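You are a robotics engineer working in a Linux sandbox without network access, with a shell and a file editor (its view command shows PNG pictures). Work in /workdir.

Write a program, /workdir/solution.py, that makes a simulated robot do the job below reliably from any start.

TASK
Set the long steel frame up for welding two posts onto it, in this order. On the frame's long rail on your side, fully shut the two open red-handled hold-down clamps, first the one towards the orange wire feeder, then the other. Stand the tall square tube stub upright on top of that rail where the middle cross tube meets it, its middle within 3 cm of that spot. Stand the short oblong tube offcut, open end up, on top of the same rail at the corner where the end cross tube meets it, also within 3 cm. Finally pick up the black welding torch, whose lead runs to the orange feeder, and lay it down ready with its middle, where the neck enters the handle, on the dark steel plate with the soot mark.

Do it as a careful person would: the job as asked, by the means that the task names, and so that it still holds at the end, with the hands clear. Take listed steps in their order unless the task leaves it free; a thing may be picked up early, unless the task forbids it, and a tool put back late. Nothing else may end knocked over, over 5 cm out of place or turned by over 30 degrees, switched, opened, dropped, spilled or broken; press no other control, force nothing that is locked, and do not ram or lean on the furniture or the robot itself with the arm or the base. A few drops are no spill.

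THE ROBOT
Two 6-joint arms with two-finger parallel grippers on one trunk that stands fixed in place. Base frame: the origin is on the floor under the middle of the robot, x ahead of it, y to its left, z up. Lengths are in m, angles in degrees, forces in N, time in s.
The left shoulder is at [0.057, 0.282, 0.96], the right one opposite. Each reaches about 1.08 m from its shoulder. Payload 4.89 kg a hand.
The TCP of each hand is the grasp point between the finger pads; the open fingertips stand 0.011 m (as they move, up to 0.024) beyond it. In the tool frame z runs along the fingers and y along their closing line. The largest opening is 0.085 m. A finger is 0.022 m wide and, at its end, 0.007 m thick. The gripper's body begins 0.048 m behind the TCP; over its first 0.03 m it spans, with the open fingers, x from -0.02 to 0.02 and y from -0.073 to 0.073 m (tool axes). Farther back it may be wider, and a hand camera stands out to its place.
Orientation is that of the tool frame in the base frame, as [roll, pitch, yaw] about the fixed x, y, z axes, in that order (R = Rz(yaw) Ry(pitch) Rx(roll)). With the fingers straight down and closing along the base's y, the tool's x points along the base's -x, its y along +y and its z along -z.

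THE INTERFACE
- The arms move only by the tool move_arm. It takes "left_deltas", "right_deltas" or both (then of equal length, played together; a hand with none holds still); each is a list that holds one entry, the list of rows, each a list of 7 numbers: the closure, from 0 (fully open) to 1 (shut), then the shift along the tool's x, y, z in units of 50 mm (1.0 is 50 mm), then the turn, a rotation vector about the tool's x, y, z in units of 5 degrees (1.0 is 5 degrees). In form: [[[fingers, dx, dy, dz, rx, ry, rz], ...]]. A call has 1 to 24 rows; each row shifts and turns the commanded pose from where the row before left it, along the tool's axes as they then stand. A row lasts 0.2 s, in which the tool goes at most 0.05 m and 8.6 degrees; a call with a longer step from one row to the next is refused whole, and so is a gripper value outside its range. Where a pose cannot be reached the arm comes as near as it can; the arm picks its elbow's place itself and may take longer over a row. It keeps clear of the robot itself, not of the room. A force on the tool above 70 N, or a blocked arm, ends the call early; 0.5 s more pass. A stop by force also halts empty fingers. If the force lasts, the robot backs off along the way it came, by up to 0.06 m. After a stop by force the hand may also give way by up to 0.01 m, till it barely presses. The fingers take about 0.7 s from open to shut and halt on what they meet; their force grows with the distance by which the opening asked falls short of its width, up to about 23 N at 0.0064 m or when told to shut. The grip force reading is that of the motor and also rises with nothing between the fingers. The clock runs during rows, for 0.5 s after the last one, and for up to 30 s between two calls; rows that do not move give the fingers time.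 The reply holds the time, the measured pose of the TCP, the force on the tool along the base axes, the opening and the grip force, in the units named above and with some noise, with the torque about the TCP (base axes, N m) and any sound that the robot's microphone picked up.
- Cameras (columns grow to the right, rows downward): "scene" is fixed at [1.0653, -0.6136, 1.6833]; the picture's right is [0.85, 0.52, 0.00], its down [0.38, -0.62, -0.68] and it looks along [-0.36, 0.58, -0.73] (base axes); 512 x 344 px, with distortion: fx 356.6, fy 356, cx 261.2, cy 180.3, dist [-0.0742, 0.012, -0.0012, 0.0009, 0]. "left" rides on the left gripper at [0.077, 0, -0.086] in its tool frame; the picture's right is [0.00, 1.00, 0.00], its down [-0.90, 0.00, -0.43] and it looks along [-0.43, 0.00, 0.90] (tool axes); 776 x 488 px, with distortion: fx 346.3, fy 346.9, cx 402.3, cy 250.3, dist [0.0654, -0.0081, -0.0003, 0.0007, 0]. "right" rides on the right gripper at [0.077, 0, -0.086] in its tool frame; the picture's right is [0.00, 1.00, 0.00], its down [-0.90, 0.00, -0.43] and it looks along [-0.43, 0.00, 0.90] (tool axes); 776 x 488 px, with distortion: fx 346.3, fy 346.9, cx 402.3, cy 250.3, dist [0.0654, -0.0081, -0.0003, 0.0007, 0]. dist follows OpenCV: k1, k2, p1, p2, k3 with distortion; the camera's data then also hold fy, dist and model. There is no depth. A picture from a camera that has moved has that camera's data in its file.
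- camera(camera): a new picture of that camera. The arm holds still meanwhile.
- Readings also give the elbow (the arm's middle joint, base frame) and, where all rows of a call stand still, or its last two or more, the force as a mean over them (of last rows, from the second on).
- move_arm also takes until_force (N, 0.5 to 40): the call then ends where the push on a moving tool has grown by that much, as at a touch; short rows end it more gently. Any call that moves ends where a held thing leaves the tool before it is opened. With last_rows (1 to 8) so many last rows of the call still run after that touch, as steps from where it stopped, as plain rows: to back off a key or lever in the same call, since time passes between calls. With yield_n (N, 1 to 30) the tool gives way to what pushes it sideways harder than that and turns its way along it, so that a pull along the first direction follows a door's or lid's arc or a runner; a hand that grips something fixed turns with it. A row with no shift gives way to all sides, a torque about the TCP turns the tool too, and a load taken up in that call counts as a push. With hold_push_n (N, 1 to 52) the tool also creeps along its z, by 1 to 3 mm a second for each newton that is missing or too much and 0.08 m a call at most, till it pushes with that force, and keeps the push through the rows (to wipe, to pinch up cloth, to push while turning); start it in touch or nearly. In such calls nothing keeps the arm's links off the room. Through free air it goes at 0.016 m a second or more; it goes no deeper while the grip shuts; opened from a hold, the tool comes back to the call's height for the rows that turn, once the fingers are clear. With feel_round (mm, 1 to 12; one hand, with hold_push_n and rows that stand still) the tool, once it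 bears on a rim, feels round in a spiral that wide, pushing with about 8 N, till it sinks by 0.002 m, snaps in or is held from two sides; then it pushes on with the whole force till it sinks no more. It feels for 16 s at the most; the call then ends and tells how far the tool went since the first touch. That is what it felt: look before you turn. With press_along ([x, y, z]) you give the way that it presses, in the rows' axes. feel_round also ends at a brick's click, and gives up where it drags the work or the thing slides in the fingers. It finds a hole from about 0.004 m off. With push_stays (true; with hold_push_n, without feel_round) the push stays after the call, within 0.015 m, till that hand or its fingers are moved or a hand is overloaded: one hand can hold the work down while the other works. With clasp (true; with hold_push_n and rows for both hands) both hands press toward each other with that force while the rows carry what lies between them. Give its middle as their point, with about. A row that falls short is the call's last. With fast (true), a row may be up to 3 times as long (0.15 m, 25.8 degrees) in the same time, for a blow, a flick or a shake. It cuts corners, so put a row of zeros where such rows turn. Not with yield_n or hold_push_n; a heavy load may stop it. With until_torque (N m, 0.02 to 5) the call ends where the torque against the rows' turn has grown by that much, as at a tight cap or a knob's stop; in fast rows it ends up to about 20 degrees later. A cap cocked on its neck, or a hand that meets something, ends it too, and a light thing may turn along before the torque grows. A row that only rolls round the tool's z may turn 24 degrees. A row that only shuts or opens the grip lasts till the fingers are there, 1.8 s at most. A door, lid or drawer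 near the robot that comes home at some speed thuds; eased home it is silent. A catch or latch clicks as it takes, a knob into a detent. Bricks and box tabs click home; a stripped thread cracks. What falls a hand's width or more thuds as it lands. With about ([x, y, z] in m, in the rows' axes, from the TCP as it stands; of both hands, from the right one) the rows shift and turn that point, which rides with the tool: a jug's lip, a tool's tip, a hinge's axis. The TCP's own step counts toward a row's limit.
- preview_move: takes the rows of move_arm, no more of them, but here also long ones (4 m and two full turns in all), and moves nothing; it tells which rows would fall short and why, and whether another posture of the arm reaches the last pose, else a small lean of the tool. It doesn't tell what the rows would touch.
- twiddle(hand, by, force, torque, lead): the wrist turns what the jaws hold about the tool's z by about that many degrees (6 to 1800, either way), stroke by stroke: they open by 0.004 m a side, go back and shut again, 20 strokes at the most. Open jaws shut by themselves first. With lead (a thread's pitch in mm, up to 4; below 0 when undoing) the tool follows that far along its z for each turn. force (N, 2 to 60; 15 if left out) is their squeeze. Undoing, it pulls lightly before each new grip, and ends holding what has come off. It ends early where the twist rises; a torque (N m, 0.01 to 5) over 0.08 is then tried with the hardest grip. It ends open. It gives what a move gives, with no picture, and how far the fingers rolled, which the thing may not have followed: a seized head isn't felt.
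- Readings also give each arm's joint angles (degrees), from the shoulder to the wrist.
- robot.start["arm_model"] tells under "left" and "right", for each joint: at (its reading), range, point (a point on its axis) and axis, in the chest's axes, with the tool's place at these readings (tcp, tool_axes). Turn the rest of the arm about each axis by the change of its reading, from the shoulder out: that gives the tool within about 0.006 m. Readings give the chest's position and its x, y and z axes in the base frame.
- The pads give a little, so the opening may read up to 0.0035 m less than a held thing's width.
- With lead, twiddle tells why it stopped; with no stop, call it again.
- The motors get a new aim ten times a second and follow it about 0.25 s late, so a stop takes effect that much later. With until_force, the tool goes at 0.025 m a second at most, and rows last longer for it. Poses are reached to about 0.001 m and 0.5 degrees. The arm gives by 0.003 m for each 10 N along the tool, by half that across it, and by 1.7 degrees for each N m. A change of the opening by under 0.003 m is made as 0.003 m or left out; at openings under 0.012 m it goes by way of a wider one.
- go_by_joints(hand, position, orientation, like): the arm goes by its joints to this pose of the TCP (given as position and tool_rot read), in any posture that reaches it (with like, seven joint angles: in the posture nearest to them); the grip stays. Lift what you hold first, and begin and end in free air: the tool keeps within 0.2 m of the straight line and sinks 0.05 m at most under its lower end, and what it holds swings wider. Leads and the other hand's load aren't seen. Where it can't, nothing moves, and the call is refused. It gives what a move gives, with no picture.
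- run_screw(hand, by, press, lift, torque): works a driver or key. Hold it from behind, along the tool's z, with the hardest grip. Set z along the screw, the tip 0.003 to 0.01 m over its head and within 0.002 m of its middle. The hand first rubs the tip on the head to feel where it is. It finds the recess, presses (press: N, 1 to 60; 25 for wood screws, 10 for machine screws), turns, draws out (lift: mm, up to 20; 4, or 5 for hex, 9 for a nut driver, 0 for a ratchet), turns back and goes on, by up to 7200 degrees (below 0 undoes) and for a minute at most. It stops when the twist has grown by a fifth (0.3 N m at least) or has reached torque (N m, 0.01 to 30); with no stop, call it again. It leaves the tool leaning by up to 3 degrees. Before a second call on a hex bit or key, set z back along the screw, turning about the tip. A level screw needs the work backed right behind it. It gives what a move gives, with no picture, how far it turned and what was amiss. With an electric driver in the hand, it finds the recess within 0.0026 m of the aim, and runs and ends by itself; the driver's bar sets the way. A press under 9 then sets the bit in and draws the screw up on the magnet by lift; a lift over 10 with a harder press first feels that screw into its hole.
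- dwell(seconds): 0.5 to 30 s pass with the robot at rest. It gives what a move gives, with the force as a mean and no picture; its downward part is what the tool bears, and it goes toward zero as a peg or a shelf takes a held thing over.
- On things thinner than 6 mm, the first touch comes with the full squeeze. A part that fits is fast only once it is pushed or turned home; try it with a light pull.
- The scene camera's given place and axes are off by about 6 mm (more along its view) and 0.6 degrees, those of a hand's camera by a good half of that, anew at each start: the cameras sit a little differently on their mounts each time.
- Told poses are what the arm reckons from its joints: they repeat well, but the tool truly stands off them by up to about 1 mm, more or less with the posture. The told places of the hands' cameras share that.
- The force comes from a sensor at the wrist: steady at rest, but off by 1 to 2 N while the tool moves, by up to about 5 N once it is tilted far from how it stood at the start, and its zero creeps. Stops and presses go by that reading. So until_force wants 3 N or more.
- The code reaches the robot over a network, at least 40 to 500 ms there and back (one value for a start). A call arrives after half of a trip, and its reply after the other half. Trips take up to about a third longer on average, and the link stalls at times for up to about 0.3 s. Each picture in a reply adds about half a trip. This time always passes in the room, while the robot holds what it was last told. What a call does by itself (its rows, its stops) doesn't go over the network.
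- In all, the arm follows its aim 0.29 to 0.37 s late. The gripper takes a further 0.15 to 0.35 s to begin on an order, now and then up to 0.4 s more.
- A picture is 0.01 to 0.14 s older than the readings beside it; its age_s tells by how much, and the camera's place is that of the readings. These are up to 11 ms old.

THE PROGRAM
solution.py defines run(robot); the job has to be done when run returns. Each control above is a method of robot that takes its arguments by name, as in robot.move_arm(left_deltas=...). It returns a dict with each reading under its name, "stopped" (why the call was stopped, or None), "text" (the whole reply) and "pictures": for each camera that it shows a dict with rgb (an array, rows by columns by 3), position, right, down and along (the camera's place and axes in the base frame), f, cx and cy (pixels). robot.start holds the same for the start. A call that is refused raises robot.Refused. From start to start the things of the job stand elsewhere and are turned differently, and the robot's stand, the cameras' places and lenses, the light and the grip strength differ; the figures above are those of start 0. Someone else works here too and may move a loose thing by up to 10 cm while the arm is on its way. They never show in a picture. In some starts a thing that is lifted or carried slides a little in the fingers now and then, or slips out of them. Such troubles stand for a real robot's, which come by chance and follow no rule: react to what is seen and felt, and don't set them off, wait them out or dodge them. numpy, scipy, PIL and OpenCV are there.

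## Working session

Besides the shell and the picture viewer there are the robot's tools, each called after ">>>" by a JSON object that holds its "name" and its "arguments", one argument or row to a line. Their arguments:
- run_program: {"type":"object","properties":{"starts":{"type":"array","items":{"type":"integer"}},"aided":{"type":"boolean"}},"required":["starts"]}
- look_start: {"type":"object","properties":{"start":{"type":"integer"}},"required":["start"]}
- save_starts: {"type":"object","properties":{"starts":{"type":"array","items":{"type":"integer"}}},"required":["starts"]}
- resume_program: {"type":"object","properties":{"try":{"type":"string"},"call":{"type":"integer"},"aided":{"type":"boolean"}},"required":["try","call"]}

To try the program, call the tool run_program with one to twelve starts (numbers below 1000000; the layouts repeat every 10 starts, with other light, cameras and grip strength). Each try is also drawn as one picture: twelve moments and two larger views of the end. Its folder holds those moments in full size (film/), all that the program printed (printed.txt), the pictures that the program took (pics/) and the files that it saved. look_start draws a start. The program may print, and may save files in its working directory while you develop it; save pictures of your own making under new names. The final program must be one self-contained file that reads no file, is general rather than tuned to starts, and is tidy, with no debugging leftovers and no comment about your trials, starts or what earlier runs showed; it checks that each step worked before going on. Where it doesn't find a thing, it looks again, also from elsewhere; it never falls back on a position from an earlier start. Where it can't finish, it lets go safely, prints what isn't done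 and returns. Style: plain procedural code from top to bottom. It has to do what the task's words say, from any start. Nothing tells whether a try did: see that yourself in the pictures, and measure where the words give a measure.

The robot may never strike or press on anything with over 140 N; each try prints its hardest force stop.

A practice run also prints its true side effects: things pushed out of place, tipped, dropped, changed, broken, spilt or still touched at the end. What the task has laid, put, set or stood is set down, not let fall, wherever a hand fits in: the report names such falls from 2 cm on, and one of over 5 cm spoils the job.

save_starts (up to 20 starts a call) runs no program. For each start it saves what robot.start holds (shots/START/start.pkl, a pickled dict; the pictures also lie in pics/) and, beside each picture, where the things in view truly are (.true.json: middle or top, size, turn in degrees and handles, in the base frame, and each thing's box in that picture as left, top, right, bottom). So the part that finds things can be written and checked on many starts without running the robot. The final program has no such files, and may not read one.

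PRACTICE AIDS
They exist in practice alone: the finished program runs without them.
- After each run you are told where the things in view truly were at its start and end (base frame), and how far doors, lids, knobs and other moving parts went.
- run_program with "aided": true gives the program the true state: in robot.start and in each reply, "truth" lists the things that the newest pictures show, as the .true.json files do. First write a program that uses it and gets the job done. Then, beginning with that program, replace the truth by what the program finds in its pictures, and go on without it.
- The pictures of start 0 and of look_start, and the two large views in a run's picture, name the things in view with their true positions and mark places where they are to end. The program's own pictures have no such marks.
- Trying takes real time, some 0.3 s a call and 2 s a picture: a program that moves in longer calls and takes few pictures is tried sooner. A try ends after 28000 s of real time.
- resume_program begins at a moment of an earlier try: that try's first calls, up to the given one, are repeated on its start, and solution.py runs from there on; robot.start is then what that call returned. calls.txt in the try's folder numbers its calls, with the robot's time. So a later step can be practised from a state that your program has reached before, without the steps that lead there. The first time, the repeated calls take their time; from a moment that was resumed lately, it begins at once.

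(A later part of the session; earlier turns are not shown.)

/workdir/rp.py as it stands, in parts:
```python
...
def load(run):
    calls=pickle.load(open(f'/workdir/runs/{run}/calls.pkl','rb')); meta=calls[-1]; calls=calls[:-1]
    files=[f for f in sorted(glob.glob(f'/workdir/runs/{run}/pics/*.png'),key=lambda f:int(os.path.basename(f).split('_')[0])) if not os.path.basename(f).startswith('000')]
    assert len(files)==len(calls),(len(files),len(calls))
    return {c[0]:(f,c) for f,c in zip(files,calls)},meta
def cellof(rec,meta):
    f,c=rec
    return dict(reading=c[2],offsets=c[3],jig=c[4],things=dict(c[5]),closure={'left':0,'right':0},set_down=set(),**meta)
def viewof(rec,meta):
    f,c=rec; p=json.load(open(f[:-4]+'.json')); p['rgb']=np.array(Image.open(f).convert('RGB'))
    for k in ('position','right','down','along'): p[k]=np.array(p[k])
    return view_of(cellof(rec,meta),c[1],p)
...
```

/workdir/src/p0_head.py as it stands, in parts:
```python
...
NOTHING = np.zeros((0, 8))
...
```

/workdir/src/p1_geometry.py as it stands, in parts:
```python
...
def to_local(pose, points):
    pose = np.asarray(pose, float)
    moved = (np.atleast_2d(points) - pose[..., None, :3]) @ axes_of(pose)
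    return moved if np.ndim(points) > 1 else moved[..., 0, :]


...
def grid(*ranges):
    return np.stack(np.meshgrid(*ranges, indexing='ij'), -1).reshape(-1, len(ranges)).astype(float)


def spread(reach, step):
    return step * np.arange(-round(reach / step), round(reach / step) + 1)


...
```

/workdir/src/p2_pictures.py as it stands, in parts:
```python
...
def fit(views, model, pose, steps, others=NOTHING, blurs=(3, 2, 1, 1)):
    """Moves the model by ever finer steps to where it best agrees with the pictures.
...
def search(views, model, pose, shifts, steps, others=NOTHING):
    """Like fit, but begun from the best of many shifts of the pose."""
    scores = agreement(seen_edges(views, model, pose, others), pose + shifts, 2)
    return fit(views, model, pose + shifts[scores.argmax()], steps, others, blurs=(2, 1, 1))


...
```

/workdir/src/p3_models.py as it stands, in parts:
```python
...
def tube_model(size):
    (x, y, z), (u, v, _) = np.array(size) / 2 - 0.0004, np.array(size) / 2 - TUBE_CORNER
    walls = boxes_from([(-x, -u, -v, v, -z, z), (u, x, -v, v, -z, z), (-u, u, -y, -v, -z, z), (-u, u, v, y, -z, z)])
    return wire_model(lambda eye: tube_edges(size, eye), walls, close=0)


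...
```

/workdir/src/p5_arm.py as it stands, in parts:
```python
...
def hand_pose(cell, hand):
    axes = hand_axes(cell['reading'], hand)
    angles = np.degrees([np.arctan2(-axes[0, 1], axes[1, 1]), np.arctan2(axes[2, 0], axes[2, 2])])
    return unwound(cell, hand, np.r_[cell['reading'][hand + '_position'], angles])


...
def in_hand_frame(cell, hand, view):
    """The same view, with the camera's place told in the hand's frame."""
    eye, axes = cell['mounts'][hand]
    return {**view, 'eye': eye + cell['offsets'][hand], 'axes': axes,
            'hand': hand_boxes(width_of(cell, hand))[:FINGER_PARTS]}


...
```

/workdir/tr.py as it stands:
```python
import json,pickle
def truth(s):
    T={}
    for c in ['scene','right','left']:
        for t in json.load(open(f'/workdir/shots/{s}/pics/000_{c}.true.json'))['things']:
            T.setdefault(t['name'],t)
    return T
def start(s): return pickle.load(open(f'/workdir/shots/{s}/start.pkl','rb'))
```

```bash
cd /workdir && cat src/p9_torch.py src/z_trace.py; cat ed.py sm.py lg.sh rp.py
```

```text
# ---------------------------------------------------------------- torch

def depth_on_plate(plate, torch):
    """How far inside the plate's edge the torch's middle and the bulge of its head lie."""
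    return (plate[5:7] - np.abs(to_local(plate, to_world(torch, [(0, 0, 0), (-0.06, 0, 0)]))[:, :2])).min()


def plan_torch(cell):
    """The hand, its tilt and the torch's pose on the plate that leave most room, with the least turn."""
    torch, plate = cell['things']['torch'], cell['things']['plate']
    boxes, body, options = obstacles(cell, ['torch', 'plate'])[1:], surface(torch_boxes()), []
    for turned, x, y in grid(spread(40, 8), spread(0.02, 0.005), spread(0.02, 0.005)):
        heading = cell['jig'][3] - 88 + turned
        rest = turn(2, heading) @ np.add(TORCH_REST, (x, y, 0))
        target = np.r_[plate[:2] - rest[:2], cell['jig'][2] + BENCH + PLATE[2], heading, 0]
        depth = depth_on_plate(plate, target)
        overhang = BENCH_EDGE - to_local(cell['jig'], to_world(target, (-0.17, 0, 0)))[0]
        if depth > 0.008 and overhang < -0.015:
            room = distance(boxes, to_world(target, body[::4])).min()
            if room > 0.006:
                score = min(room, 0.022) + 0.5 * min(depth, 0.015) - 0.0003 * abs(turned) - 0.25 * np.hypot(x, y)
                options.append((score, target))
    points = surface(hand_boxes(FULL_OPENING))
    for _, target in sorted(options, key=lambda option: -option[0]):
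        for hand, tilt in ((hand, tilt) for hand in SIDES for tilt in (10, 20)):
            grips = [attached(pose, (*TORCH_GRIP, 0, tilt)) for pose in (torch, target)]
            if clearance(cell, hand, grips + [shifted(grip, z=0.1) for grip in grips], points, boxes).min() > 0.005:
                return hand, tilt, target
    return None


def pick_torch(cell, hand, tilt):
    """Comes down on the torch's head, clear of the trigger, looking on the way, and grips it."""
    torch, model = cell['things']['torch'], wire_model(torch_edges)
    park(cell, other_hand(hand))
    set_opening(cell, hand, FULL_OPENING)
    if not travel(cell, hand, shifted(attached(torch, (*TORCH_GRIP, 0, tilt)), z=0.12)):
        return False
    shifts = grid(spread(0.012, 0.003), spread(0.012, 0.003), [0], spread(6, 2), [0])
    for here, ahead in ((0.12, 0.055), (0.055, 0), (0, 0)):
        torch, score, _ = search([look(cell, hand)], model, torch, shifts, (0.001, 0.001, 0, 1, 0))
        if score < 0.35:
            return False
        grip = unwound(cell, hand, attached(torch, (*TORCH_GRIP, 0, tilt)))
        if here and not glide(cell, hand, [shifted(grip, z=here), shifted(grip, z=ahead)], 0.006, until_force=10):
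            return False
    set_opening(cell, hand, 0)
    return 0.048 < width_of(cell, hand) < 0.066


def move_torch(cell, hand, tilt, target):
    """Carries the torch low over the bench and lowers it till it bears. Tells whether it was set down."""
    set_down = False
    if pick_torch(cell, hand, tilt):
        load = torch_boxes()
        load[:, :3] = to_local((*TORCH_GRIP, 0, tilt), load[:, :3])
        load[:, 4] -= tilt
        if glide(cell, hand, [shifted(hand_pose(cell, hand), z=0.04)], 0.01):
            travel(cell, hand, shifted(attached(target, (*TORCH_GRIP, 0, tilt)), z=0.036), load, ['torch', 'plate'])
        if width_of(cell, hand) > 0.015:
            floor = cell['jig'][2] + BENCH + TORCH_GRIP[2] - 0.008
            pose = hand_pose(cell, hand)
            glide(cell, hand, [shifted(pose, z=floor - pose[2])], 0.003, until_force=7)
            set_down = width_of(cell, hand) > 0.015
    set_opening(cell, hand, FULL_OPENING)
    glide(cell, hand, [shifted(hand_pose(cell, hand), z=0.12)], 0.025)
    cell['things'].pop('torch')
    return set_down


def lay_torch(cell):
    set_down = False
    for _ in range(7):
        if not survey(cell, ['torch', 'plate']):
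            return False
        if set_down and depth_on_plate(cell['things']['plate'], cell['things']['torch']) > 0.005:
            return True
        plan = plan_torch(cell)
        if plan is None:
            return False
        set_down = move_torch(cell, *plan)
    return False


# ---------------------------------------------------------------- the job

def do_job(cell):
    """Takes the steps in their order, and returns what is left undone."""
    steps = ['shut the near clamp', 'shut the far clamp', 'stand the stub', 'stand the offcut', 'lay the torch']
    if not locate_jig(cell):
        return steps
    for done, name in enumerate(PIVOTS):
        if not shut_clamp(cell, name):
            return steps[done:]
    survey(cell, [*TUBES, 'torch', 'plate'])
    for done, name in enumerate(TUBES, 2):
        if not stand_tube(cell, name):
            return steps[done:]
    if not lay_torch(cell):
        return steps[4:]
    return [step for step, name in zip(steps[2:], TUBES) if not stand_tube(cell, name)]


def run(robot):
    cell = read_start(robot)
    undone = do_job(cell)
    for hand in SIDES:
        park(cell, hand)
    print('Not done: ' + '; '.join(undone) if undone else 'All steps are done.')


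# ======== development tracing
import time as _time, pickle as _pickle
np.set_printoptions(precision=3, suppress=True, linewidth=250)
_LOG, _DEPTH, _CALLS = [], [0], []
def _fmt(v):
        if 'robot' in v or 'rgb' in v or 'solid' in v: return ''
        return '{' + ' '.join(f'{k}:{_fmt(x)}' for k, x in v.items()) + '}'
    if isinstance(v, np.ndarray): return ('[' + ' '.join('%.3f' % x if abs(x) < 1.5 else '%.0f' % x for x in v) + ']') if v.ndim == 1 and len(v) < 10 else ''
    if isinstance(v, (list, tuple)): return '' if len(v) > 6 else '(' + ' '.join(s for s in map(_fmt, v) if s) + ')'
    if isinstance(v, (float, np.floating)): return '%.3f' % v
    return str(v)
def _trace(name, args=True):
    f = globals()[name]
    def g(*a, **k):
        i = len(_LOG); _LOG.append(''); _DEPTH[0] += 1; t = _time.process_time()
        head = ' ' * _DEPTH[0] + name + (' ' + _fmt(a)[1:-1] if args else '') + (_fmt(k) if k else '')
        _LOG[i] = head
        try: r = f(*a, **k)
        finally: _DEPTH[0] -= 1
        t = _time.process_time() - t
        _LOG[i] = head + ' -> ' + _fmt(r) + (' %.0fs' % t if t > 2 else '')
        if name == 'survey': _LOG[i] += _fmt(a[0]['things'])
        if name == 'true_up_camera': _LOG[i] += _fmt(a[0]['offsets'])
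        return r
    globals()[name] = g
for _n in 'shut_clamp grip_seen_at swing_handle press_handle survey stand_tube seen_in_hand pick_tube set_tube_down lower_anywhere lay_torch pick_torch move_torch travel park plan_torch plan_tube'.split(): _trace(_n)
for _n in 'find_jig search route move_tube true_up_camera depth_on_plate'.split()[:-1]: _trace(_n, False)
class _Robot:
    def __init__(s, r): s.r = r; s.start = r.start; s.Refused = r.Refused; s.n = 0
    def camera(s, camera):
        r = s.r.camera(camera=camera); s.n += 1
        tr = ' '.join('%s%s/%s/%s' % (t['name'].split()[-1], t['centre'], t['yaw'], t['tilt']) for t in r.get('truth', []) if t['name'].split()[-1] in ('stub', 'offcut', 'torch') and 'silver' not in t['name'])
        hp = hand_pose(_CELL[0], camera)
        near = [t for t in r.get('truth', []) if t['name'].split()[-1] in ('stub', 'offcut', 'torch') and np.linalg.norm(hp[:3] - t['centre']) < 0.17]
        tr = ' '.join('%s%s/%s/%s in hand %s' % (t['name'].split()[-1], t['centre'], t['yaw'], t['tilt'], _fmt(np.r_[to_local(hp, np.array(t['centre'])), hp[3:]])) for t in near)
        _LOG.append(' ' * _DEPTH[0] + f' #{s.n} PIC {camera} {tr}'); _CALLS.append((s.n, camera, _CELL[0]['reading'], {k: v.copy() for k, v in _CELL[0]['offsets'].items()}, _CELL[0]['jig'], dict(_CELL[0]['things']), r.get('truth'))); return r
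    def move_arm(s, **k):
        r = s.r.move_arm(**k); s.n += 1; h = 'left' if 'left_deltas' in k else 'right'
        heard = [l for l in r['text'].split('\n') if l.startswith('heard')]
        _LOG.append(' ' * _DEPTH[0] + f" #{s.n} mv {h[0]} t{r['time']:.0f} {_fmt(np.array(r[h + '_position']))} z{r[h + '_position'][2]:.4f} F{r[h + '_wrist_force']} w{r[h + '_width']:.4f} {'uf%s' % k['until_force'] if 'until_force' in k else ''} {'STOP ' + r['stopped'][-75:] if r['stopped'] else ''} {heard or ''}")
        return r
_CELL, _read_start, _run = [None], read_start, run
def read_start(robot):
    _CELL[0] = _read_start(robot); return _CELL[0]
def run(robot):
    try: _run(_Robot(robot))
    finally:
        open('log.txt', 'w').write('\n'.join(_LOG))
        _pickle.dump([(c[0], c[1], {k: v for k, v in c[2].items() if k not in ('pictures', 'truth')}) + c[3:] for c in _CALLS] + [{k: _CELL[0][k] for k in ('mounts', 'bases')}], open('calls.pkl', 'wb'))
def sub(f,a,b,n=1):
    f='/workdir/src/'+f; s=open(f).read(); assert a in s,(f,a); open(f,'w').write(s.replace(a,b,n))
def func(f,name,new):
    import re
    f='/workdir/src/'+f; s=open(f).read(); a=s.index('def '+name+'('); m=re.search(r'\n\n\n(?=\S)|\n\n\n$|\Z',s[a:]); 
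    open(f,'w').write(s[:a]+new.strip('\n')+(s[a+m.start():] or '\n\n\n'))
import sys,glob,re
for d in sorted(glob.glob('/workdir/runs/%s_*'%sys.argv[1])):
    L=open(d+'/log.txt').read().split('\n'); n=lambda k:sum(l.strip().startswith(k) for l in L)
    ev=[]
    for l in L:
        s=l.strip()
        if 'heard' in s or ('STOP' in s and not re.search(r'uf(4|6|7|40) STOP the commanded',s)): ev.append(re.sub(r' \[.*?\] z',' z',s)[:40]+'..'+s[-45:])
        elif re.match(r'(travel|pick_|set_tube|survey|press_|plan_|shut_|move_torch|lower_)',s) and re.search(r'-> (False|None)',s): ev.append(s.split()[0]+':'+re.search(r'-> (\w+)',s).group(1))
    print(d.split('/')[-1],'tube',n('move_tube'),'torch',n('move_torch'),'survey',n('survey'),'swing',n('swing'),open(d+'/printed.txt').read().strip()[-60:],*['\n     '+e for e in ev[:12]])
# usage: lg.sh dir [from to]  compact log
grep -v "^ *route\|^ *park\|travel.*True\|PIC [a-z]* *$" runs/$1/log.txt | grep -v " mv . .*\]  *z[0-9.]* F\[[^]]*\] w[0-9.]* *\(uf10\)\? *$" | sed 's/changed by as much as was asked; the commanded pose is now the measured one//; s/the commanded pose is now the measured one//; s/the commanded pose now lies on the row.s line, as far along as the tool got//; s/ 0.015 0.015 0.040//g; s/ 0.000/ 0/g; s/ -0.000/ 0/g; s/0\.\([0-9]\)/.\1/g' | cut -c1-${W:-200} | sed -n "${2:-1},${3:-400}p"
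"""replay helper: pictures of a run with their readings"""
from dev import *
import json, os
from PIL import Image
def load(run):
    calls=pickle.load(open(f'/workdir/runs/{run}/calls.pkl','rb')); meta=calls[-1]; calls=calls[:-1]
    files=[f for f in sorted(glob.glob(f'/workdir/runs/{run}/pics/*.png'),key=lambda f:int(os.path.basename(f).split('_')[0])) if not os.path.basename(f).startswith('000')]
    assert len(files)==len(calls),(len(files),len(calls))
    return {c[0]:(f,c) for f,c in zip(files,calls)},meta
def cellof(rec,meta):
    f,c=rec
    return dict(reading=c[2],offsets=c[3],jig=c[4],things=dict(c[5]),closure={'left':0,'right':0},set_down=set(),**meta)
def viewof(rec,meta):
    f,c=rec; p=json.load(open(f[:-4]+'.json')); p['rgb']=np.array(Image.open(f).convert('RGB'))
    for k in ('position','right','down','along'): p[k]=np.array(p[k])
    return view_of(cellof(rec,meta),c[1],p)
if __name__=='__main__':
    import sys
    R,m=load(sys.argv[1]); ns=[int(a) for a in sys.argv[2:]]
    mont([R[n][0] for n in ns],'/workdir/v/a.png',2 if len(ns)<=4 else 3,1 if len(ns)<=4 else 0.67)
```

```bash
cd /workdir && ls runs | tr '\n' ' '; cat dev.py; echo ----; cat t_fit3.py; echo ----; cat t_plan.py; echo; du -sh runs; df -h /workdir | tail -1
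```

```text
002_start1 003_start0 004_start0 005_start0 006_start0 007_start1 007_start2 007_start3 007_start4 007_start5 007_start6 008_start20 008_start21 008_start22 008_start23 008_start24 008_start25 008_start26 008_start27 008_start28 008_start29 009_start30 010_start30 010_start32 010_start35 010_start37 011_start31 011_start33 011_start34 011_start36 011_start38 011_start39 011_start40 011_start41 011_start42 011_start43 012_start31 012_start39 import numpy as np, cv2, glob
np.set_printoptions(precision=4,suppress=True,linewidth=170)
G={'np':np,'cv2':cv2,'NOTHING':np.zeros((0,8)),'FAINT_EDGE':0.02}
for f in sorted(glob.glob('/workdir/src/p*.py')): exec(compile(open(f).read(),f,'exec'),G)
globals().update(G)
from ds import data
from mont import mont
FL=np.diag([-1.,1,-1])
def rawview(p):
    return dict(eye=np.array(p['position'],float),axes=np.array([p['right'],p['down'],p['along']],float),focal=np.array([p['f'],p['fy']]),centre=np.array([p['cx'],p['cy']]),dist=np.array(p['dist'],float),rgb=p['rgb'],edges={},hand=np.zeros((0,8)))
def draw(view,pts,im=None,col=(0,255,0),k=1):
    if im is None: im=cv2.resize(view['rgb'],None,fx=k,fy=k,interpolation=cv2.INTER_CUBIC)
    for u in project(view,pts): cv2.circle(im,(int(round((u[0]+.5)*k-.5)),int(round((u[1]+.5)*k-.5))),0 if k<2 else 1,col,-1)
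    return im
import pickle
OFFS=pickle.load(open('/workdir/v/offs.pkl','rb'))
def pose5(P,R):
    F=R@FL; y=F[:,1]; h=np.degrees(np.arctan2(-y[0],y[1])); t=np.degrees(np.arctan2(F[2,0],F[2,2])); return np.r_[P,h,t]
def dview(s,d,corr=True):
    v=rawview(d['pic']); P,R=d['pose']
    if corr: v['eye']=v['eye']+R@FL@OFFS[(s-20)*2+(d['cam']=='right')]
    v['pose']=pose5(P,R)
    if 'hand_boxes' in G: v['hand']=attached(v['pose'],hand_boxes(d['width'])[:G['FINGER_PARTS']])
    return v
def plan(view,x0,x1,y0,y1,z,res=0.0005,lines_=True):
    X=grid(np.arange(x0,x1,res),np.arange(y0,y1,res),[z]).reshape(len(np.arange(x0,x1,res)),-1,3)
    im=cv2.remap(view['rgb'],project(view,X).astype(np.float32),None,cv2.INTER_CUBIC)
    if lines_:
        for x in np.arange(np.ceil(x0*50-1e-6)/50,x1,0.02):
            r=int(round((x-x0)/res)); im[r,::4]=(0,255,255); cv2.putText(im,'%.2f'%x,(0,r-1),0,0.35,(255,255,0),1)
        for y in np.arange(np.ceil(y0*50-1e-6)/50,y1,0.02):
            r=min(int(round((y-y0)/res)),im.shape[1]-1); im[::4,r]=(0,255,255); cv2.putText(im,'%.2f'%y,(r+1,10),0,0.33,(255,255,0),1)
    return im
----
from rp import *
R,m=load('009_start30')
def true(rec,name):
    for t in rec[1][6]:
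        if t['name'].endswith(name): return t
mod=tube_model((.03,.03,.08))
for ns,way,off in (((71,73,75),[0.654,-0.448,0.799,-4,0],-90),((146,148,150),[0.654,-0.448,0.799,-4,0],-90),((179,181,183),[0.788,0.124,0.772,211,-90],270)):
  vs=[];way=np.array(way)
  for n in ns:
    v=viewof(R[n],m); t=true(R[n],'stub'); c=cellof(R[n],m); vs.append(v)
    shifts = grid(spread(0.012, 0.0015), spread(0.012, 0.0015), spread(.004,.002), spread(9, 3), [0])
    for vv in ([v],vs):
        p,s,a=search(vv,mod,way,shifts,(.001,.001,.001,2,0)); print(n,p-np.r_[t['centre'],t['yaw']+off,0],'%.2f %.0f'%(s,a),end='  ')
    print()
----
from dev import *
from tr import truth,start
from kin import Arm
import time
class R: pass
def mkcell(s):
    r=R(); r.start=start(s); cell=read_start(r); T=truth(s)
    cell['jig']=np.r_[np.array(T['part-welded steel frame']['centre'])+[-0.105,0.206,0.03],0,0]
    for n,k in(('stub','square tube stub'),('offcut','tube offcut'),('plate','wide test plate')):
        t=T[k]; cell['things'][n]=np.r_[t['centre'],t['yaw'],0,np.array(t['size'])/2]
    cell['things']['torch']=attached(cell['jig'],(-0.223,0.365,-0.18,-87.4,0))
    return cell
if __name__=='__main__':
    cell=mkcell(0); print(cell['mounts'],cell['bases'])
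    rng=np.random.default_rng(0); bad=0;n=0
    for h in SIDES:
        A=Arm(start(0),h)
        for _ in range(0):
            q=A.at+rng.uniform(-1,1,6)*[40,40,50,50,50,170]; p,Rm,P,_a=A.fk(q)
            F=Rm@FL
            pose=pose5(p,Rm); q2,ok=A.ik(p,axes_of(pose)@FL,q)
            if not ok or not -46<pose[4]<78: continue
            P=A.fk(q2)[2]; sp,b,J=arm_posture(cell,h,pose[None]); n+=1
            e=max(np.linalg.norm(J[0,3]-P[3]),np.linalg.norm(J[0,-1]-P[2]))
            if e>0.01 or (sp[0]<0 and abs(q2[5])<160 and q2[2]>20): print(h,q2,sp,e)
    print(n)
    for s in range(10):
        cell=mkcell(s); o=[]
        for name in TUBES:
            t=time.time(); pl=plan_tube(cell,name)
            if pl is None: print(s,name,None); continue
            hand,way,held,op,tg=pl; sc,w2=best_place(cell,hand,name,held,tg)
            a,b=unwound(cell,hand,holding_pose(way,held)),unwound(cell,hand,holding_pose(w2,held)); t1=time.time()-t; t=time.time()
            pts=surface(np.vstack([hand_boxes(2*held[6]),held]))
            c,lack=route(cell,hand,shifted(a,z=0.045),shifted(b,z=0.035),pts,obstacles(cell,[name]),True)
            c2,lack2=route(cell,hand,parked_pose(hand),backed(a,0.09),surface(hand_boxes(op)),obstacles(cell),False)
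            print(s,name,hand,a.round(2),'w%.2f op%.3f'%(2*held[6],op),held[:3].round(3),b[3:].round(),'lack %.3f %.3f'%(lack,lack2),[tuple(np.round(x[[0,2]],2).tolist()) for x in c],'%.0fs %.0fs'%(t1,time.time()-t))
            cell['things'][name]=w2
        t=time.time(); h,tl,tg=plan_torch(cell); print('   torch',h,tl,tg,'plate',cell['things']['plate'][:4],'depth %.3f'%depth_on_plate(cell['things']['plate'],tg),'%.0fs'%(time.time()-t))

1.2G	runs
/dev/vda        252G  2.7G   79G   4% /
```

```bash
cd /workdir && W=170 sh lg.sh 011_start39 | sed -n '/stand_tube/,$p' | cut -c1-190 | head -90
```

```text
 stand_tube stub -> False 152s
  plan_tube stub -> (right [.787 -.340 .801 27 0] [-.009 0 -.016 0 -36] .070) 2s
  move_tube -> None 6s
   pick_tube stub right [.787 -.340 .801 27 0] [-.009 0 -.016 0 -36] .070 -> [.787 -.340 .800 25 0]
    #72 PIC right stub[.786, -.339, .8]/-63.0/0 in hand [-.007 -.001 -.106 27 36]
    search -> ([.787 -.339 .799 29 0] .857 88.580)
    #74 PIC right stub[.786, -.339, .8]/-63.0/0 in hand [-.009 .002 -.061 28 36]
    search -> ([.787 -.339 .799 29 0] .794 103.020)
    #76 PIC right stub[.786, -.339, .8]/-63.0/0 in hand [-.009 0 -.015 29 36]
    search -> ([.787 -.340 .800 25 0] .786 98.996)
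   seen_in_hand right [-.009 0 -.016 0 -36] -> [-.007 0 -.018 0 -40]
    #79 PIC right stub[.786, -.339, .845]/-62.0/0 in hand [-.009 0 -.015 29 36]
    search -> ([-.007 0 -.018 0 -40] .723 98.924)
    search -> ([-.008 0 -.016 0 -41] .726 79.334)
   set_tube_down stub right [-.007 0 -.018 0 -40] -> False 2s
    travel right [.940 -.045 1.034 -.281 40] (stub) -> False
     #80 mv r t194 [.725 -.045 .861] z.8614 F[2.1, -1.9, -.9] w.0000  STOP ): the held thing left the tool;  
    seen_in_hand right [-.007 0 -.018 0 -40] -> [-.007 0 -.018 0 -40]
     #81 PIC right stub[.722, -.054, .779]/23.0/90 in hand [-.056 -.009 -.061 -.294 40] offcut[.81, -.13, .777]/131.0/0 in hand [.011 -.085 -.120 -.294 40]
     search -> ([-.002 .001 -.026 0 -42] .245 98.921)
     search -> ([-.038 .001 -.042 0 -2] .294 97.832)
   set_tube_down stub right [-.007 0 -.018 0 -40] (([.787 -.340 .800 25 0] 0)) -> False
  survey (stub) -> True 26s{torch:[.723 .317 .759 -88 0] plate:[.690 .001 .763 93 0 .075 .045 .002] offcut:[.807 -.132 .778 132 0 .015 .030 .018] stub:[.724 -.054 .776 98
  plan_tube stub -> (right [.724 -.054 .776 98 -90] [.000 0 -.018 0 -70] .070)
  move_tube -> None 3s
   pick_tube stub right [.724 -.054 .776 98 -90] [.000 0 -.018 0 -70] .070 -> [.723 -.055 .778 101 -90]
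    #101 PIC right stub[.722, -.054, .779]/23.0/90 in hand [-.002 0 -.106 98 -20]
    search -> ([.723 -.055 .779 100 -90] .728 73.727)
    #103 PIC right stub[.722, -.054, .779]/23.0/90 in hand [.001 .001 -.063 100 -20] offcut[.81, -.13, .777]/131.0/0 in hand [-.083 -.072 -.096 100 -20]
    search -> ([.723 -.055 .779 101 -90] .670 78.325)
    #105 PIC right stub[.722, -.054, .779]/23.0/90 in hand [.001 .002 -.018 101 -20] offcut[.81, -.13, .777]/131.0/0 in hand [-.084 -.070 -.051 101 -20]
    search -> ([.723 -.055 .778 101 -90] .753 61.903)
    #107 mv r t274 [.722 -.048 .841] z.8413 F[.6, .9, -.3] w.0000  STOP ): the held thing left the tool;  
   seen_in_hand right [.000 0 -.018 0 -70] -> [.000 0 -.018 0 -70]
    #108 PIC right stub[.721, -.059, .779]/23.0/90 in hand [.011 .003 -.062 101 -20] offcut[.81, -.13, .777]/131.0/0 in hand [-.070 -.071 -.093 101 -20]
    search -> ([-.001 0 -.028 0 -74] .206 98.800)
    search -> ([.000 0 -.027 0 -40] .144 98.720)
   set_tube_down stub right [.000 0 -.018 0 -70] -> False
   set_tube_down stub right [.000 0 -.018 0 -70] (([.723 -.055 .778 101 -90] 0)) -> False
  survey (stub) -> True 34s{torch:[.723 .317 .760 -88 0] stub:[.721 -.059 .776 81 90] offcut:[.807 -.132 .778 132 0 .015 .030 .018]}
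  plan_tube stub -> (right [.721 -.059 .776 81 -90] [.000 0 -.018 0 -70] .070)
  move_tube -> None 11s
   pick_tube stub right [.721 -.059 .776 81 -90] [.000 0 -.018 0 -70] .070 -> [.721 -.060 .777 83 -90] 3s
    #128 PIC right stub[.721, -.059, .779]/23.0/90 in hand [-.001 -.001 -.105 81 -20] offcut[.81, -.13, .777]/131.0/0 in hand [-.053 -.101 -.126 81 -20]
    search -> ([.721 -.062 .773 84 -90] .721 73.713)
    #130 PIC right stub[.721, -.059, .779]/23.0/90 in hand [-.000 .001 -.056 83 -20] offcut[.81, -.13, .777]/131.0/0 in hand [-.056 -.096 -.079 83 -20]
    search -> ([.721 -.060 .779 84 -90] .759 78.307)
    #132 PIC right stub[.721, -.059, .779]/23.0/90 in hand [.002 0 -.017 84 -20] offcut[.81, -.13, .777]/131.0/0 in hand [-.055 -.096 -.040 84 -20]
    search -> ([.721 -.060 .777 83 -90] .811 61.228)
   seen_in_hand right [.000 0 -.018 0 -70] -> [.005 0 -.022 0 -60]
    #135 PIC right stub[.721, -.059, .824]/18.0/90 in hand [.002 0 -.017 84 -20] offcut[.81, -.13, .777]/131.0/0 in hand [-.039 -.096 -.083 84 -20]
    search -> ([.005 0 -.022 0 -60] .703 78.716)
    search -> ([.005 -.001 -.029 0 -72] .701 98.714)
   set_tube_down stub right [.005 0 -.022 0 -60] (([.721 -.060 .777 83 -90] 0)) -> True 5s
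    seen_in_hand right [.005 0 -.022 0 -60] -> [.005 .001 -.022 0 -58] 2s
     #137 PIC right stub[.721, -.061, .818]/86.0/100 in hand [.001 0 -.018 83 -30] offcut[.81, -.13, .777]/131.0/0 in hand [-.029 -.097 -.082 83 -30]
     search -> ([.005 .001 -.022 0 -58] .553 78.932)
     search -> ([.005 .001 -.022 0 -58] .553 78.932)
    #138 mv r t370 [.723 -.053 .802] z.8022 F[.7, 1.3, -.1] w.0300 uf4 STOP  
    seen_in_hand right [.005 .001 -.022 0 -58] -> [.004 0 -.021 0 -61] 3s
     #139 PIC right stub[.722, -.061, .786]/81.0/101 in hand [.002 0 -.018 83 -31] offcut[.81, -.13, .777]/131.0/0 in hand [-.043 -.096 -.056 83 -31]
     search -> ([.004 0 -.021 0 -61] .591 78.844)
     search -> ([.004 0 -.021 0 -61] .591 78.844) 2s
   #142 PIC right stub[.725, -.062, .779]/13.0/90 in hand [.005 -.004 -.105 83 -31]
   search -> ([.725 -.063 .763 87 -90] .792 65.939)
  plan_tube stub -> None 68s
```

```bash
cd /workdir && cat > t_inhand.py <<'EOF'
from rp import *
import re
def dataset(pattern):
    out=[]
    for d in sorted(glob.glob('/workdir/runs/'+pattern)):
        if not os.path.exists(d+'/calls.pkl'): continue
        run=os.path.basename(d); L=open(d+'/log.txt').read().split('\n')
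        try: R,m=load(run)
        except Exception as e: print(run,'skip',e); continue
        for i,l in enumerate(L):
            if l.strip().startswith('seen_in_hand'):
                g=re.findall(r'\[([^\]]*)\]',l)
                prior=np.array(g[0].split(),float); n=int(re.search(r'#(\d+)',L[i+1]).group(1))
                rec=R[n]; hand=rec[1][1]; cell=cellof(rec,m)
                if cell['reading'][hand+'_width']<0.01 or not rec[1][6]: continue
                name='stub' if prior[7]>0.03 else 'offcut'
                t=[t for t in rec[1][6] if t['name'].endswith(name)]
                if not t: continue
                t=t[0]; hp=hand_pose(cell,hand); loc=to_local(hp,np.array(t['centre']))
                c=[s*t['tilt']-hp[4] for s in(1,-1)]
                out.append(dict(run=run,n=n,name=name,prior=prior,true=np.r_[loc,0,min(c,key=lambda a:abs(a-prior[4]))],alt=c,rec=rec,meta=m,hand=hand))
    return out
def inview(d):
    cell=cellof(d['rec'],d['meta'])
    return {**in_hand_frame(cell,d['hand'],viewof(d['rec'],d['meta'])),'hand':NOTHING}
if __name__=='__main__':
    D=dataset('0[01][0-9]_*'); pickle.dump(D,open('v/inhand.pkl','wb')); print(len(D))
    last=None
    for d in D:
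        key=(d['run'],d['name'])
        if key!=last: print('\n',d['run'][:3],d['run'][9:],d['name'],end=': ')
        last=key
        print('#%d(%.0f %.0f %.0f)'%(d['n'],d['true'][0]*1e3,d['true'][2]*1e3,d['true'][4]),end=' ')
EOF
python t_inhand.py
```

```text
106

 009 30 stub: #153(-7 2 -36) #156(-6 1 -30) #158(-6 1 -24) #186(-2 -19 -62) #189(-2 -19 118) #191(-2 -19 -242) #194(-2 -19 88) #196(-2 -19 88) 
 010 30 stub: #78(-10 -15 -36) #81(-10 -15 -36) #83(-10 -15 -41) 
 010 30 offcut: #98(-1 -16 -36) #101(-1 -16 -36) #103(-1 -15 -36) 
 010 32 stub: #78(-11 -11 -44) #81(-11 -12 -50) #83(-11 -11 -50) 
 010 32 offcut: #99(-1 -16 -36) #102(-1 -15 -36) #104(-1 -15 -36) 
 010 35 stub: #78(-11 -17 -52) #81(-11 -17 -52) #83(-11 -17 -52) 
 010 35 offcut: #98(-0 -15 -36) #101(0 -15 -35) #103(-0 -15 -36) 
 010 37 stub: #78(-9 -14 -36) #81(-8 -15 -40) #83(-9 -15 -40) 
 010 37 offcut: #98(-2 -14 -36) #101(-2 -14 -37) #103(-2 -14 -37) 
 011 31 stub: #78(-9 -15 -36) #108(-2 -16 -70) #111(-0 -17 110) #113(-1 -17 -250) 
 011 31 offcut: #127(0 -11 -37) #130(-1 -12 -40) #132(-1 -12 -35) 
 011 33 stub: #78(-9 -15 -36) #81(-10 -16 -36) #83(-10 -16 -39) 
 011 33 offcut: #99(-1 -15 -35) #102(-3 -18 -33) #104(-4 -18 -33) 
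 011 34 stub: #80(-10 -17 -36) #83(-9 -17 -37) #85(-10 -17 -38) 
 011 34 offcut: #100(-2 -17 -36) #103(-2 -17 -36) #105(-2 -17 -36) 
 011 36 stub: #79(-10 -15 -36) #82(-10 -15 -36) #84(-10 -15 -39) 
 011 36 offcut: #99(-2 -17 -36) #102(-2 -18 -36) #104(-1 -17 -36) 
 011 38 stub: #80(-11 -12 -52) #83(-11 -11 -62) #85(-11 -11 -52) 
 011 38 offcut: #99(-2 -11 -36) #102(-1 -10 -40) #104(-1 -10 -54) 
 011 39 stub: #79(-9 -15 -36) #135(2 -17 -70) #137(1 -18 -70) #139(2 -18 -70) 
 011 40 stub: #78(-10 -15 -36) #81(-10 -15 -36) #83(-10 -16 -36) 
 011 40 offcut: #98(-1 -16 -36) #101(-0 -16 -36) #103(-1 -15 -38) 
 011 41 stub: #78(-10 -15 -36) #81(-10 -14 -36) #83(-10 -15 -36) 
 011 41 offcut: #97(-1 -11 -36) #100(-1 -10 -36) #102(-1 -10 -36) 
 011 42 stub: #80(-11 -14 -44) #83(-11 -14 -44) #85(-11 -14 -44) 
 011 42 offcut: #101(-1 -17 -44) #104(-9 -25 -39) #106(-10 -25 -39) #108(-10 -26 -72) #110(-10 -26 -38) 
 011 43 stub: #79(-10 -14 -36) #82(-10 -15 -37) #84(-10 -15 -36) 
 011 43 offcut: #100(-2 -15 -36) #103(-1 -15 -36) #105(-1 -15 -38) 
 012 31 stub: #84(-9 -15 -36) #88(-9 -14 -38) #90(-9 -15 -36) 
 012 31 offcut: #104(-1 -11 -36) #109(-2 -13 -34) #111(-2 -13 -34) 
 012 39 stub: #84(-9 -15 -36) #88(-10 -16 -48) #90(-10 -16 -48) 
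 012 39 offcut: #104(-2 -11 -36) #109(-4 -14 -33) #111(-5 -14 -33) #113(-4 -14 -33) 
```

```bash
cd /workdir && cat > t_inhand2.py <<'EOF'
from t_inhand import *
D=pickle.load(open('v/inhand.pkl','rb'))
D=[d for d in D if not d['run'].startswith('009')]
first={}
for d in D:
    lying=(d['run'],d['n']) in [('011_start31',k) for k in (108,111,113)]+[('011_start39',k) for k in (135,137,139)]
    key=(d['run'],d['name'],lying)
    if key not in first: first[key]=d['prior'].copy()
    d['pick']=first[key]
    d['true'][4]=-70 if lying else min(d['alt'],key=lambda a:abs(a-d['pick'][4]))
pickle.dump(D,open('v/inhand2.pkl','wb'))
for d in D:
    v=inview(d); held=d['pick']; model=tube_model(2*held[5:]); p0=held[:5]*[1,0,1,0,1]
    a=search([v],model,p0,grid(spread(.004,.001),[0],spread(.004,.001),[0],[0]),(.001,.0005,.001,0,0))
    b=search([v],model,p0,grid(spread(.03,.002),[0],spread(.03,.002),[0],spread(6,3)),(.001,.0005,.001,0,0))
    c=search([v],model,p0,grid(spread(.034,.002),[0],spread(.034,.002),[0],spread(39,3)),(.001,.0005,.001,0,2))
    t=fit([v],model,d['true'],(.001,.0005,.001,0,0),blurs=(1,1))
    e=lambda r:'(%3.0f %3.0f %3.0f) %.2f'%((r[0][0]-d['true'][0])*1e3,(r[0][2]-d['true'][2])*1e3,r[0][4]-d['true'][4],r[1])
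    print(d['run'][:3],d['run'][9:],d['name'][:3],d['n'],e(a),e(b),e(c),'| %.2f'%t[1])
EOF
python t_inhand2.py > v/o.txt; awk '{print}' v/o.txt | cut -c5- | awk 'NR%1==0' | head -100
```

```text
30 stu 78 (  0  -1   0) 0.80 ( -1   1   3) 0.80 ( -1   1   3) 0.80 | 0.80
30 stu 81 (  0  -1   0) 0.73 ( -1   1   3) 0.75 ( -1   1   3) 0.75 | 0.72
30 stu 83 ( -1   0   1) 0.70 ( -0  -1  -2) 0.74 ( -0  -2  -4) 0.75 | 0.72
30 off 98 (  2  -3  -0) 0.84 (  2  -3  -0) 0.84 (  1  -3  -1) 0.86 | 0.81
30 off 101 (  1  -2  -0) 0.76 (  1  -2  -0) 0.76 (  1  -2  -1) 0.80 | 0.73
30 off 103 (  1  -3  -0) 0.77 (  1  -3  -0) 0.77 (  1  -3  -0) 0.77 | 0.76
32 stu 78 (  0  -1   0) 0.74 ( -1   0   3) 0.74 ( -1   1   5) 0.72 | 0.72
32 stu 81 ( -0  -1  -0) 0.73 ( -1   0   3) 0.70 (  0  -2  -3) 0.72 | 0.71
32 stu 83 ( -1  -1  -0) 0.71 (  0  -2  -6) 0.72 (  0  -2  -5) 0.72 | 0.70
32 off 99 (  2  -2  -0) 0.76 (  2  -2  -0) 0.76 (  1  -2  -1) 0.79 | 0.75
32 off 102 (  1  -3   0) 0.79 (  1  -3   0) 0.79 (  1  -3  -1) 0.81 | 0.79
32 off 104 (  1  -2   0) 0.78 (  1  -2   0) 0.78 (  1  -3  -1) 0.79 | 0.78
35 stu 78 (  1  -1  -0) 0.69 (  1  -1  -3) 0.70 (  1  -1  -4) 0.70 | 0.68
35 stu 81 (  0  -2   0) 0.73 (  1  -2  -3) 0.73 (  1  -2  -3) 0.73 | 0.73
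35 stu 83 (  0  -1  -0) 0.73 ( -0  -0   3) 0.71 ( -1   0   5) 0.72 | 0.72
35 off 98 (  1  -3   0) 0.81 (  1  -3   0) 0.81 (  1  -3  -0) 0.82 | 0.81
35 off 101 (  1  -2  -1) 0.73 (  1  -2  -1) 0.73 (  1  -2  -1) 0.73 | 0.71
35 off 103 (  1  -3   0) 0.71 (  1  -3   0) 0.71 (  1  -2  -1) 0.75 | 0.73
37 stu 78 ( -1  -2  -0) 0.82 (  0  -2  -3) 0.83 ( -0  -2  -2) 0.84 | 0.81
37 stu 81 ( -1  -1  -0) 0.72 ( -0  -2  -3) 0.73 ( -0  -2  -2) 0.75 | 0.69
37 stu 83 ( -1  -1  -0) 0.70 ( -0  -2  -4) 0.76 ( -0  -2  -4) 0.76 | 0.67
37 off 98 (  2  -4   0) 0.84 (  2  -4   0) 0.84 (  2  -4  -0) 0.86 | 0.85
37 off 101 (  1  -4   1) 0.77 (  1  -4   1) 0.77 (  1  -3   0) 0.79 | 0.72
37 off 103 (  2  -4   1) 0.76 (  2  -4   1) 0.76 (  1 -12 -11) 0.79 | 0.77
31 stu 78 ( -1  -1  -0) 0.80 ( -1  -1  -0) 0.80 ( -0  -1  -1) 0.82 | 0.78
31 stu 108 (  1  -1   0) 0.62 (  2  -5   0) 0.58 (  1  -4  -2) 0.58 | 0.61
31 stu 111 ( -3   1   0) 0.68 ( -3   1   0) 0.68 ( -3  -0   2) 0.70 | 0.68
31 stu 113 ( -1  -1   0) 0.78 ( -0  -2   3) 0.79 ( -1  -1   2) 0.80 | 0.77
31 off 127 (  2  -4   1) 0.79 (  2  -4   1) 0.79 (  2  -7  -7) 0.83 | 0.83
31 off 130 (  2  -4  -0) 0.82 (  2  -4  -0) 0.82 (  2  -4  -0) 0.82 | 0.81
31 off 132 (  1  -3  -1) 0.84 (  1  -3  -1) 0.84 ( -2  -5 -10) 0.85 | 0.82
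33 stu 78 (  1  -2   0) 0.73 (  1  -2   0) 0.73 (  1  -2  -2) 0.76 | 0.73
33 stu 81 (  1  -0   0) 0.79 (  1  -0   0) 0.79 (  1  -0  -1) 0.82 | 0.79
33 stu 83 ( -1   1   1) 0.70 (  0   0  -2) 0.76 (  1  -1  -5) 0.77 | 0.71
33 off 99 (  1  -4  -1) 0.78 (  1  -4  -1) 0.78 (  0  -3  -2) 0.82 | 0.64
33 off 102 (  0  -5  -3) 0.60 (  0  -3   0) 0.78 ( -5 -12 -17) 0.78 | 0.80
33 off 104 (  0  -4  -1) 0.64 (  1  -3   2) 0.80 (  1  -4   1) 0.82 | 0.78
34 stu 80 (  1   1  -0) 0.78 (  1   1  -0) 0.78 (  1   0  -1) 0.81 | 0.76
34 stu 83 (  1  -1   1) 0.74 (  1  -1   1) 0.74 (  1  -1  -0) 0.76 | 0.75
34 stu 85 (  1   0  -0) 0.67 (  1   0  -0) 0.67 (  2  -1  -2) 0.66 | 0.64
34 off 100 (  2  -3   0) 0.78 (  2  -3   0) 0.78 (  2  -2  -1) 0.82 | 0.78
34 off 103 (  1  -2   0) 0.76 (  1  -2   0) 0.76 (  1  -2  -0) 0.76 | 0.73
34 off 105 (  2  -4   0) 0.74 (  2  -4   0) 0.74 (  2  -3  -0) 0.75 | 0.73
36 stu 79 (  0  -1   0) 0.73 (  1  -1  -3) 0.78 (  1  -1  -2) 0.79 | 0.73
36 stu 82 (  0  -1   0) 0.72 (  1  -2  -3) 0.74 (  1  -2  -2) 0.75 | 0.70
36 stu 84 ( -1   0   1) 0.66 ( -0  -0  -2) 0.73 ( -0  -0  -3) 0.73 | 0.68
36 off 99 (  2  -2  -0) 0.78 (  2  -2  -0) 0.78 (  2  -3  -1) 0.79 | 0.77
36 off 102 (  2  -2  -0) 0.76 (  2  -2  -0) 0.76 (  1  -2  -1) 0.77 | 0.75
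36 off 104 (  2  -3   0) 0.76 (  2  -3   0) 0.76 (  1  -3  -0) 0.76 | 0.67
38 stu 80 (  0  -1   0) 0.79 ( -1   0   6) 0.77 ( -2   2  10) 0.79 | 0.78
38 stu 83 ( -0  -2  -0) 0.71 ( -0  -2  -0) 0.71 ( -2   1   9) 0.68 | 0.70
38 stu 85 (  0  -2  -0) 0.77 (  0  -2  -3) 0.74 ( -0  -1   1) 0.77 | 0.76
38 off 99 (  3  -3   0) 0.86 (  3  -3   0) 0.86 (  3  -6  -9) 0.89 | 0.86
38 off 102 (  3  -5  -0) 0.80 (  3  -5  -0) 0.80 (  2  -7  -9) 0.82 | 0.79
38 off 104 (  1  -3  -0) 0.85 (  2  -7  -6) 0.79 (  1  -5  -9) 0.85 | 0.84
39 stu 79 (  0  -0  -0) 0.70 (  2  -2  -3) 0.70 (  2  -2  -4) 0.72 | 0.68
39 stu 135 ( -1  -1   0) 0.69 (  2 -10  -3) 0.68 (  2 -11  -2) 0.70 | 0.68
39 stu 137 (  0  -0   0) 0.54 ( -1   1  -3) 0.52 (-11 -16 -36) 0.35 | 0.53
39 stu 139 ( -0   0   0) 0.59 ( -1   2  -3) 0.57 ( -1   1  -2) 0.59 | 0.59
40 stu 78 (  1  -1  -0) 0.78 (  1  -1  -0) 0.78 (  1  -0   0) 0.81 | 0.78
40 stu 81 (  1  -1  -0) 0.75 (  1  -1  -0) 0.75 (  0  -1   0) 0.77 | 0.76
40 stu 83 (  0   0  -0) 0.73 (  0   0  -0) 0.73 ( -0   0   1) 0.76 | 0.74
40 off 98 (  2  -3   0) 0.85 (  2  -3   0) 0.85 (  2 -14 -13) 0.85 | 0.85
40 off 101 (  1  -2   0) 0.75 (  1  -2   0) 0.75 (  1  -2   0) 0.75 | 0.74
40 off 103 (  1  -2  -0) 0.77 (  1  -2  -0) 0.77 (  1 -12 -13) 0.81 | 0.77
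41 stu 78 (  0  -1   0) 0.79 (  0  -1   0) 0.79 (  1  -2  -1) 0.81 | 0.79
41 stu 81 (  1  -1   0) 0.77 (  1  -1   0) 0.77 (  1  -1  -1) 0.78 | 0.76
41 stu 83 ( -0  -0   0) 0.73 ( -0  -0   0) 0.73 ( -0  -0  -1) 0.75 | 0.73
41 off 97 (  2  -4   0) 0.81 (  1  -3  -3) 0.84 (  2  -4  -2) 0.86 | 0.81
41 off 100 (  2  -5   0) 0.77 (  1  -4  -3) 0.80 (  2  -7  -9) 0.81 | 0.78
41 off 102 (  0  -2   0) 0.77 (  2  -4  -3) 0.82 (  3  -7  -9) 0.81 | 0.78
42 stu 80 (  0  -1   0) 0.78 (  1  -2  -6) 0.78 (  1  -2  -5) 0.79 | 0.77
42 stu 83 ( -0  -1   0) 0.74 (  1  -3  -6) 0.76 (  1  -3  -5) 0.76 | 0.74
42 stu 85 ( -0  -1   0) 0.73 (  0  -1  -3) 0.73 (  0  -1  -2) 0.74 | 0.72
42 off 101 (  1  -3   0) 0.68 (  1  -3   0) 0.68 (  1  -3   0) 0.68 | 0.68
42 off 104 (  3   5  -5) 0.33 (  2  -3   1) 0.73 (  1  -3  -0) 0.78 | 0.74
42 off 106 (  7   1  -5) 0.24 (  2  -6   1) 0.75 ( -1 -18 -17) 0.80 | 0.75
42 off 108 (  7   3  -6) 0.25 (  2  -4   0) 0.72 ( -1 -17 -18) 0.78 | 0.73
42 off 110 (  6   3  -6) 0.23 (  2  -5   0) 0.70 ( -1 -16 -17) 0.79 | 0.70
43 stu 79 (  1  -1   0) 0.72 (  1  -1   0) 0.72 (  3  -4  -5) 0.76 | 0.72
43 stu 82 (  0  -0   1) 0.71 (  0  -0   1) 0.71 ( -0   0   2) 0.77 | 0.71
43 stu 84 (  0  -0   0) 0.68 (  0  -0   0) 0.68 (  0   0   1) 0.69 | 0.68
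43 off 100 (  3  -4   0) 0.74 (  3  -4   0) 0.74 (  1 -11 -12) 0.82 | 0.73
43 off 103 (  3  -4   0) 0.74 (  3  -4   0) 0.74 (  1 -11 -12) 0.80 | 0.70
43 off 105 (  1  -2  -0) 0.75 (  1  -2  -0) 0.75 (  1 -11 -12) 0.81 | 0.74
31 stu 84 ( -0  -1  -0) 0.78 ( -0  -1  -0) 0.78 ( -0  -1  -1) 0.80 | 0.76
31 stu 88 ( -1  -2  -0) 0.74 ( -1  -2  -0) 0.74 ( -1  -2  -1) 0.77 | 0.70
31 stu 90 ( -3   1   0) 0.71 ( -0  -1   0) 0.68 ( -2   0  -1) 0.73 | 0.68
31 off 104 (  1  -3   0) 0.81 (  1  -3   0) 0.81 (  1  -3  -1) 0.82 | 0.81
31 off 109 (  2  -4  -2) 0.79 (  2  -4  -2) 0.79 (  2  -4  -1) 0.80 | 0.79
31 off 111 (  1  -3   0) 0.82 (  1  -3   0) 0.82 ( -1  -5 -10) 0.82 | 0.81
39 stu 84 (  0  -0  -0) 0.71 (  1  -3  -3) 0.70 (  2  -3  -4) 0.72 | 0.70
39 stu 88 (  2  -4  -4) 0.56 (  1  -2  -1) 0.73 (  1  -2  -1) 0.73 | 0.70
39 stu 90 ( -1  -2  -4) 0.59 (  2  -6 -10) 0.70 (  1  -6 -10) 0.71 | 0.64
39 off 104 (  3  -3   0) 0.83 (  4  -6  -6) 0.80 (  3  -3  -1) 0.83 | 0.82
39 off 109 (  2  -3  -3) 0.78 (  2  -3   0) 0.80 (  4 -11 -13) 0.81 | 0.80
39 off 111 (  2  -3  -1) 0.76 (  3  -4   2) 0.76 (  4 -10 -11) 0.81 | 0.80
39 off 113 (  2  -3   1) 0.83 (  2  -3   1) 0.83 (  3  -8  -9) 0.84 | 0.71
```

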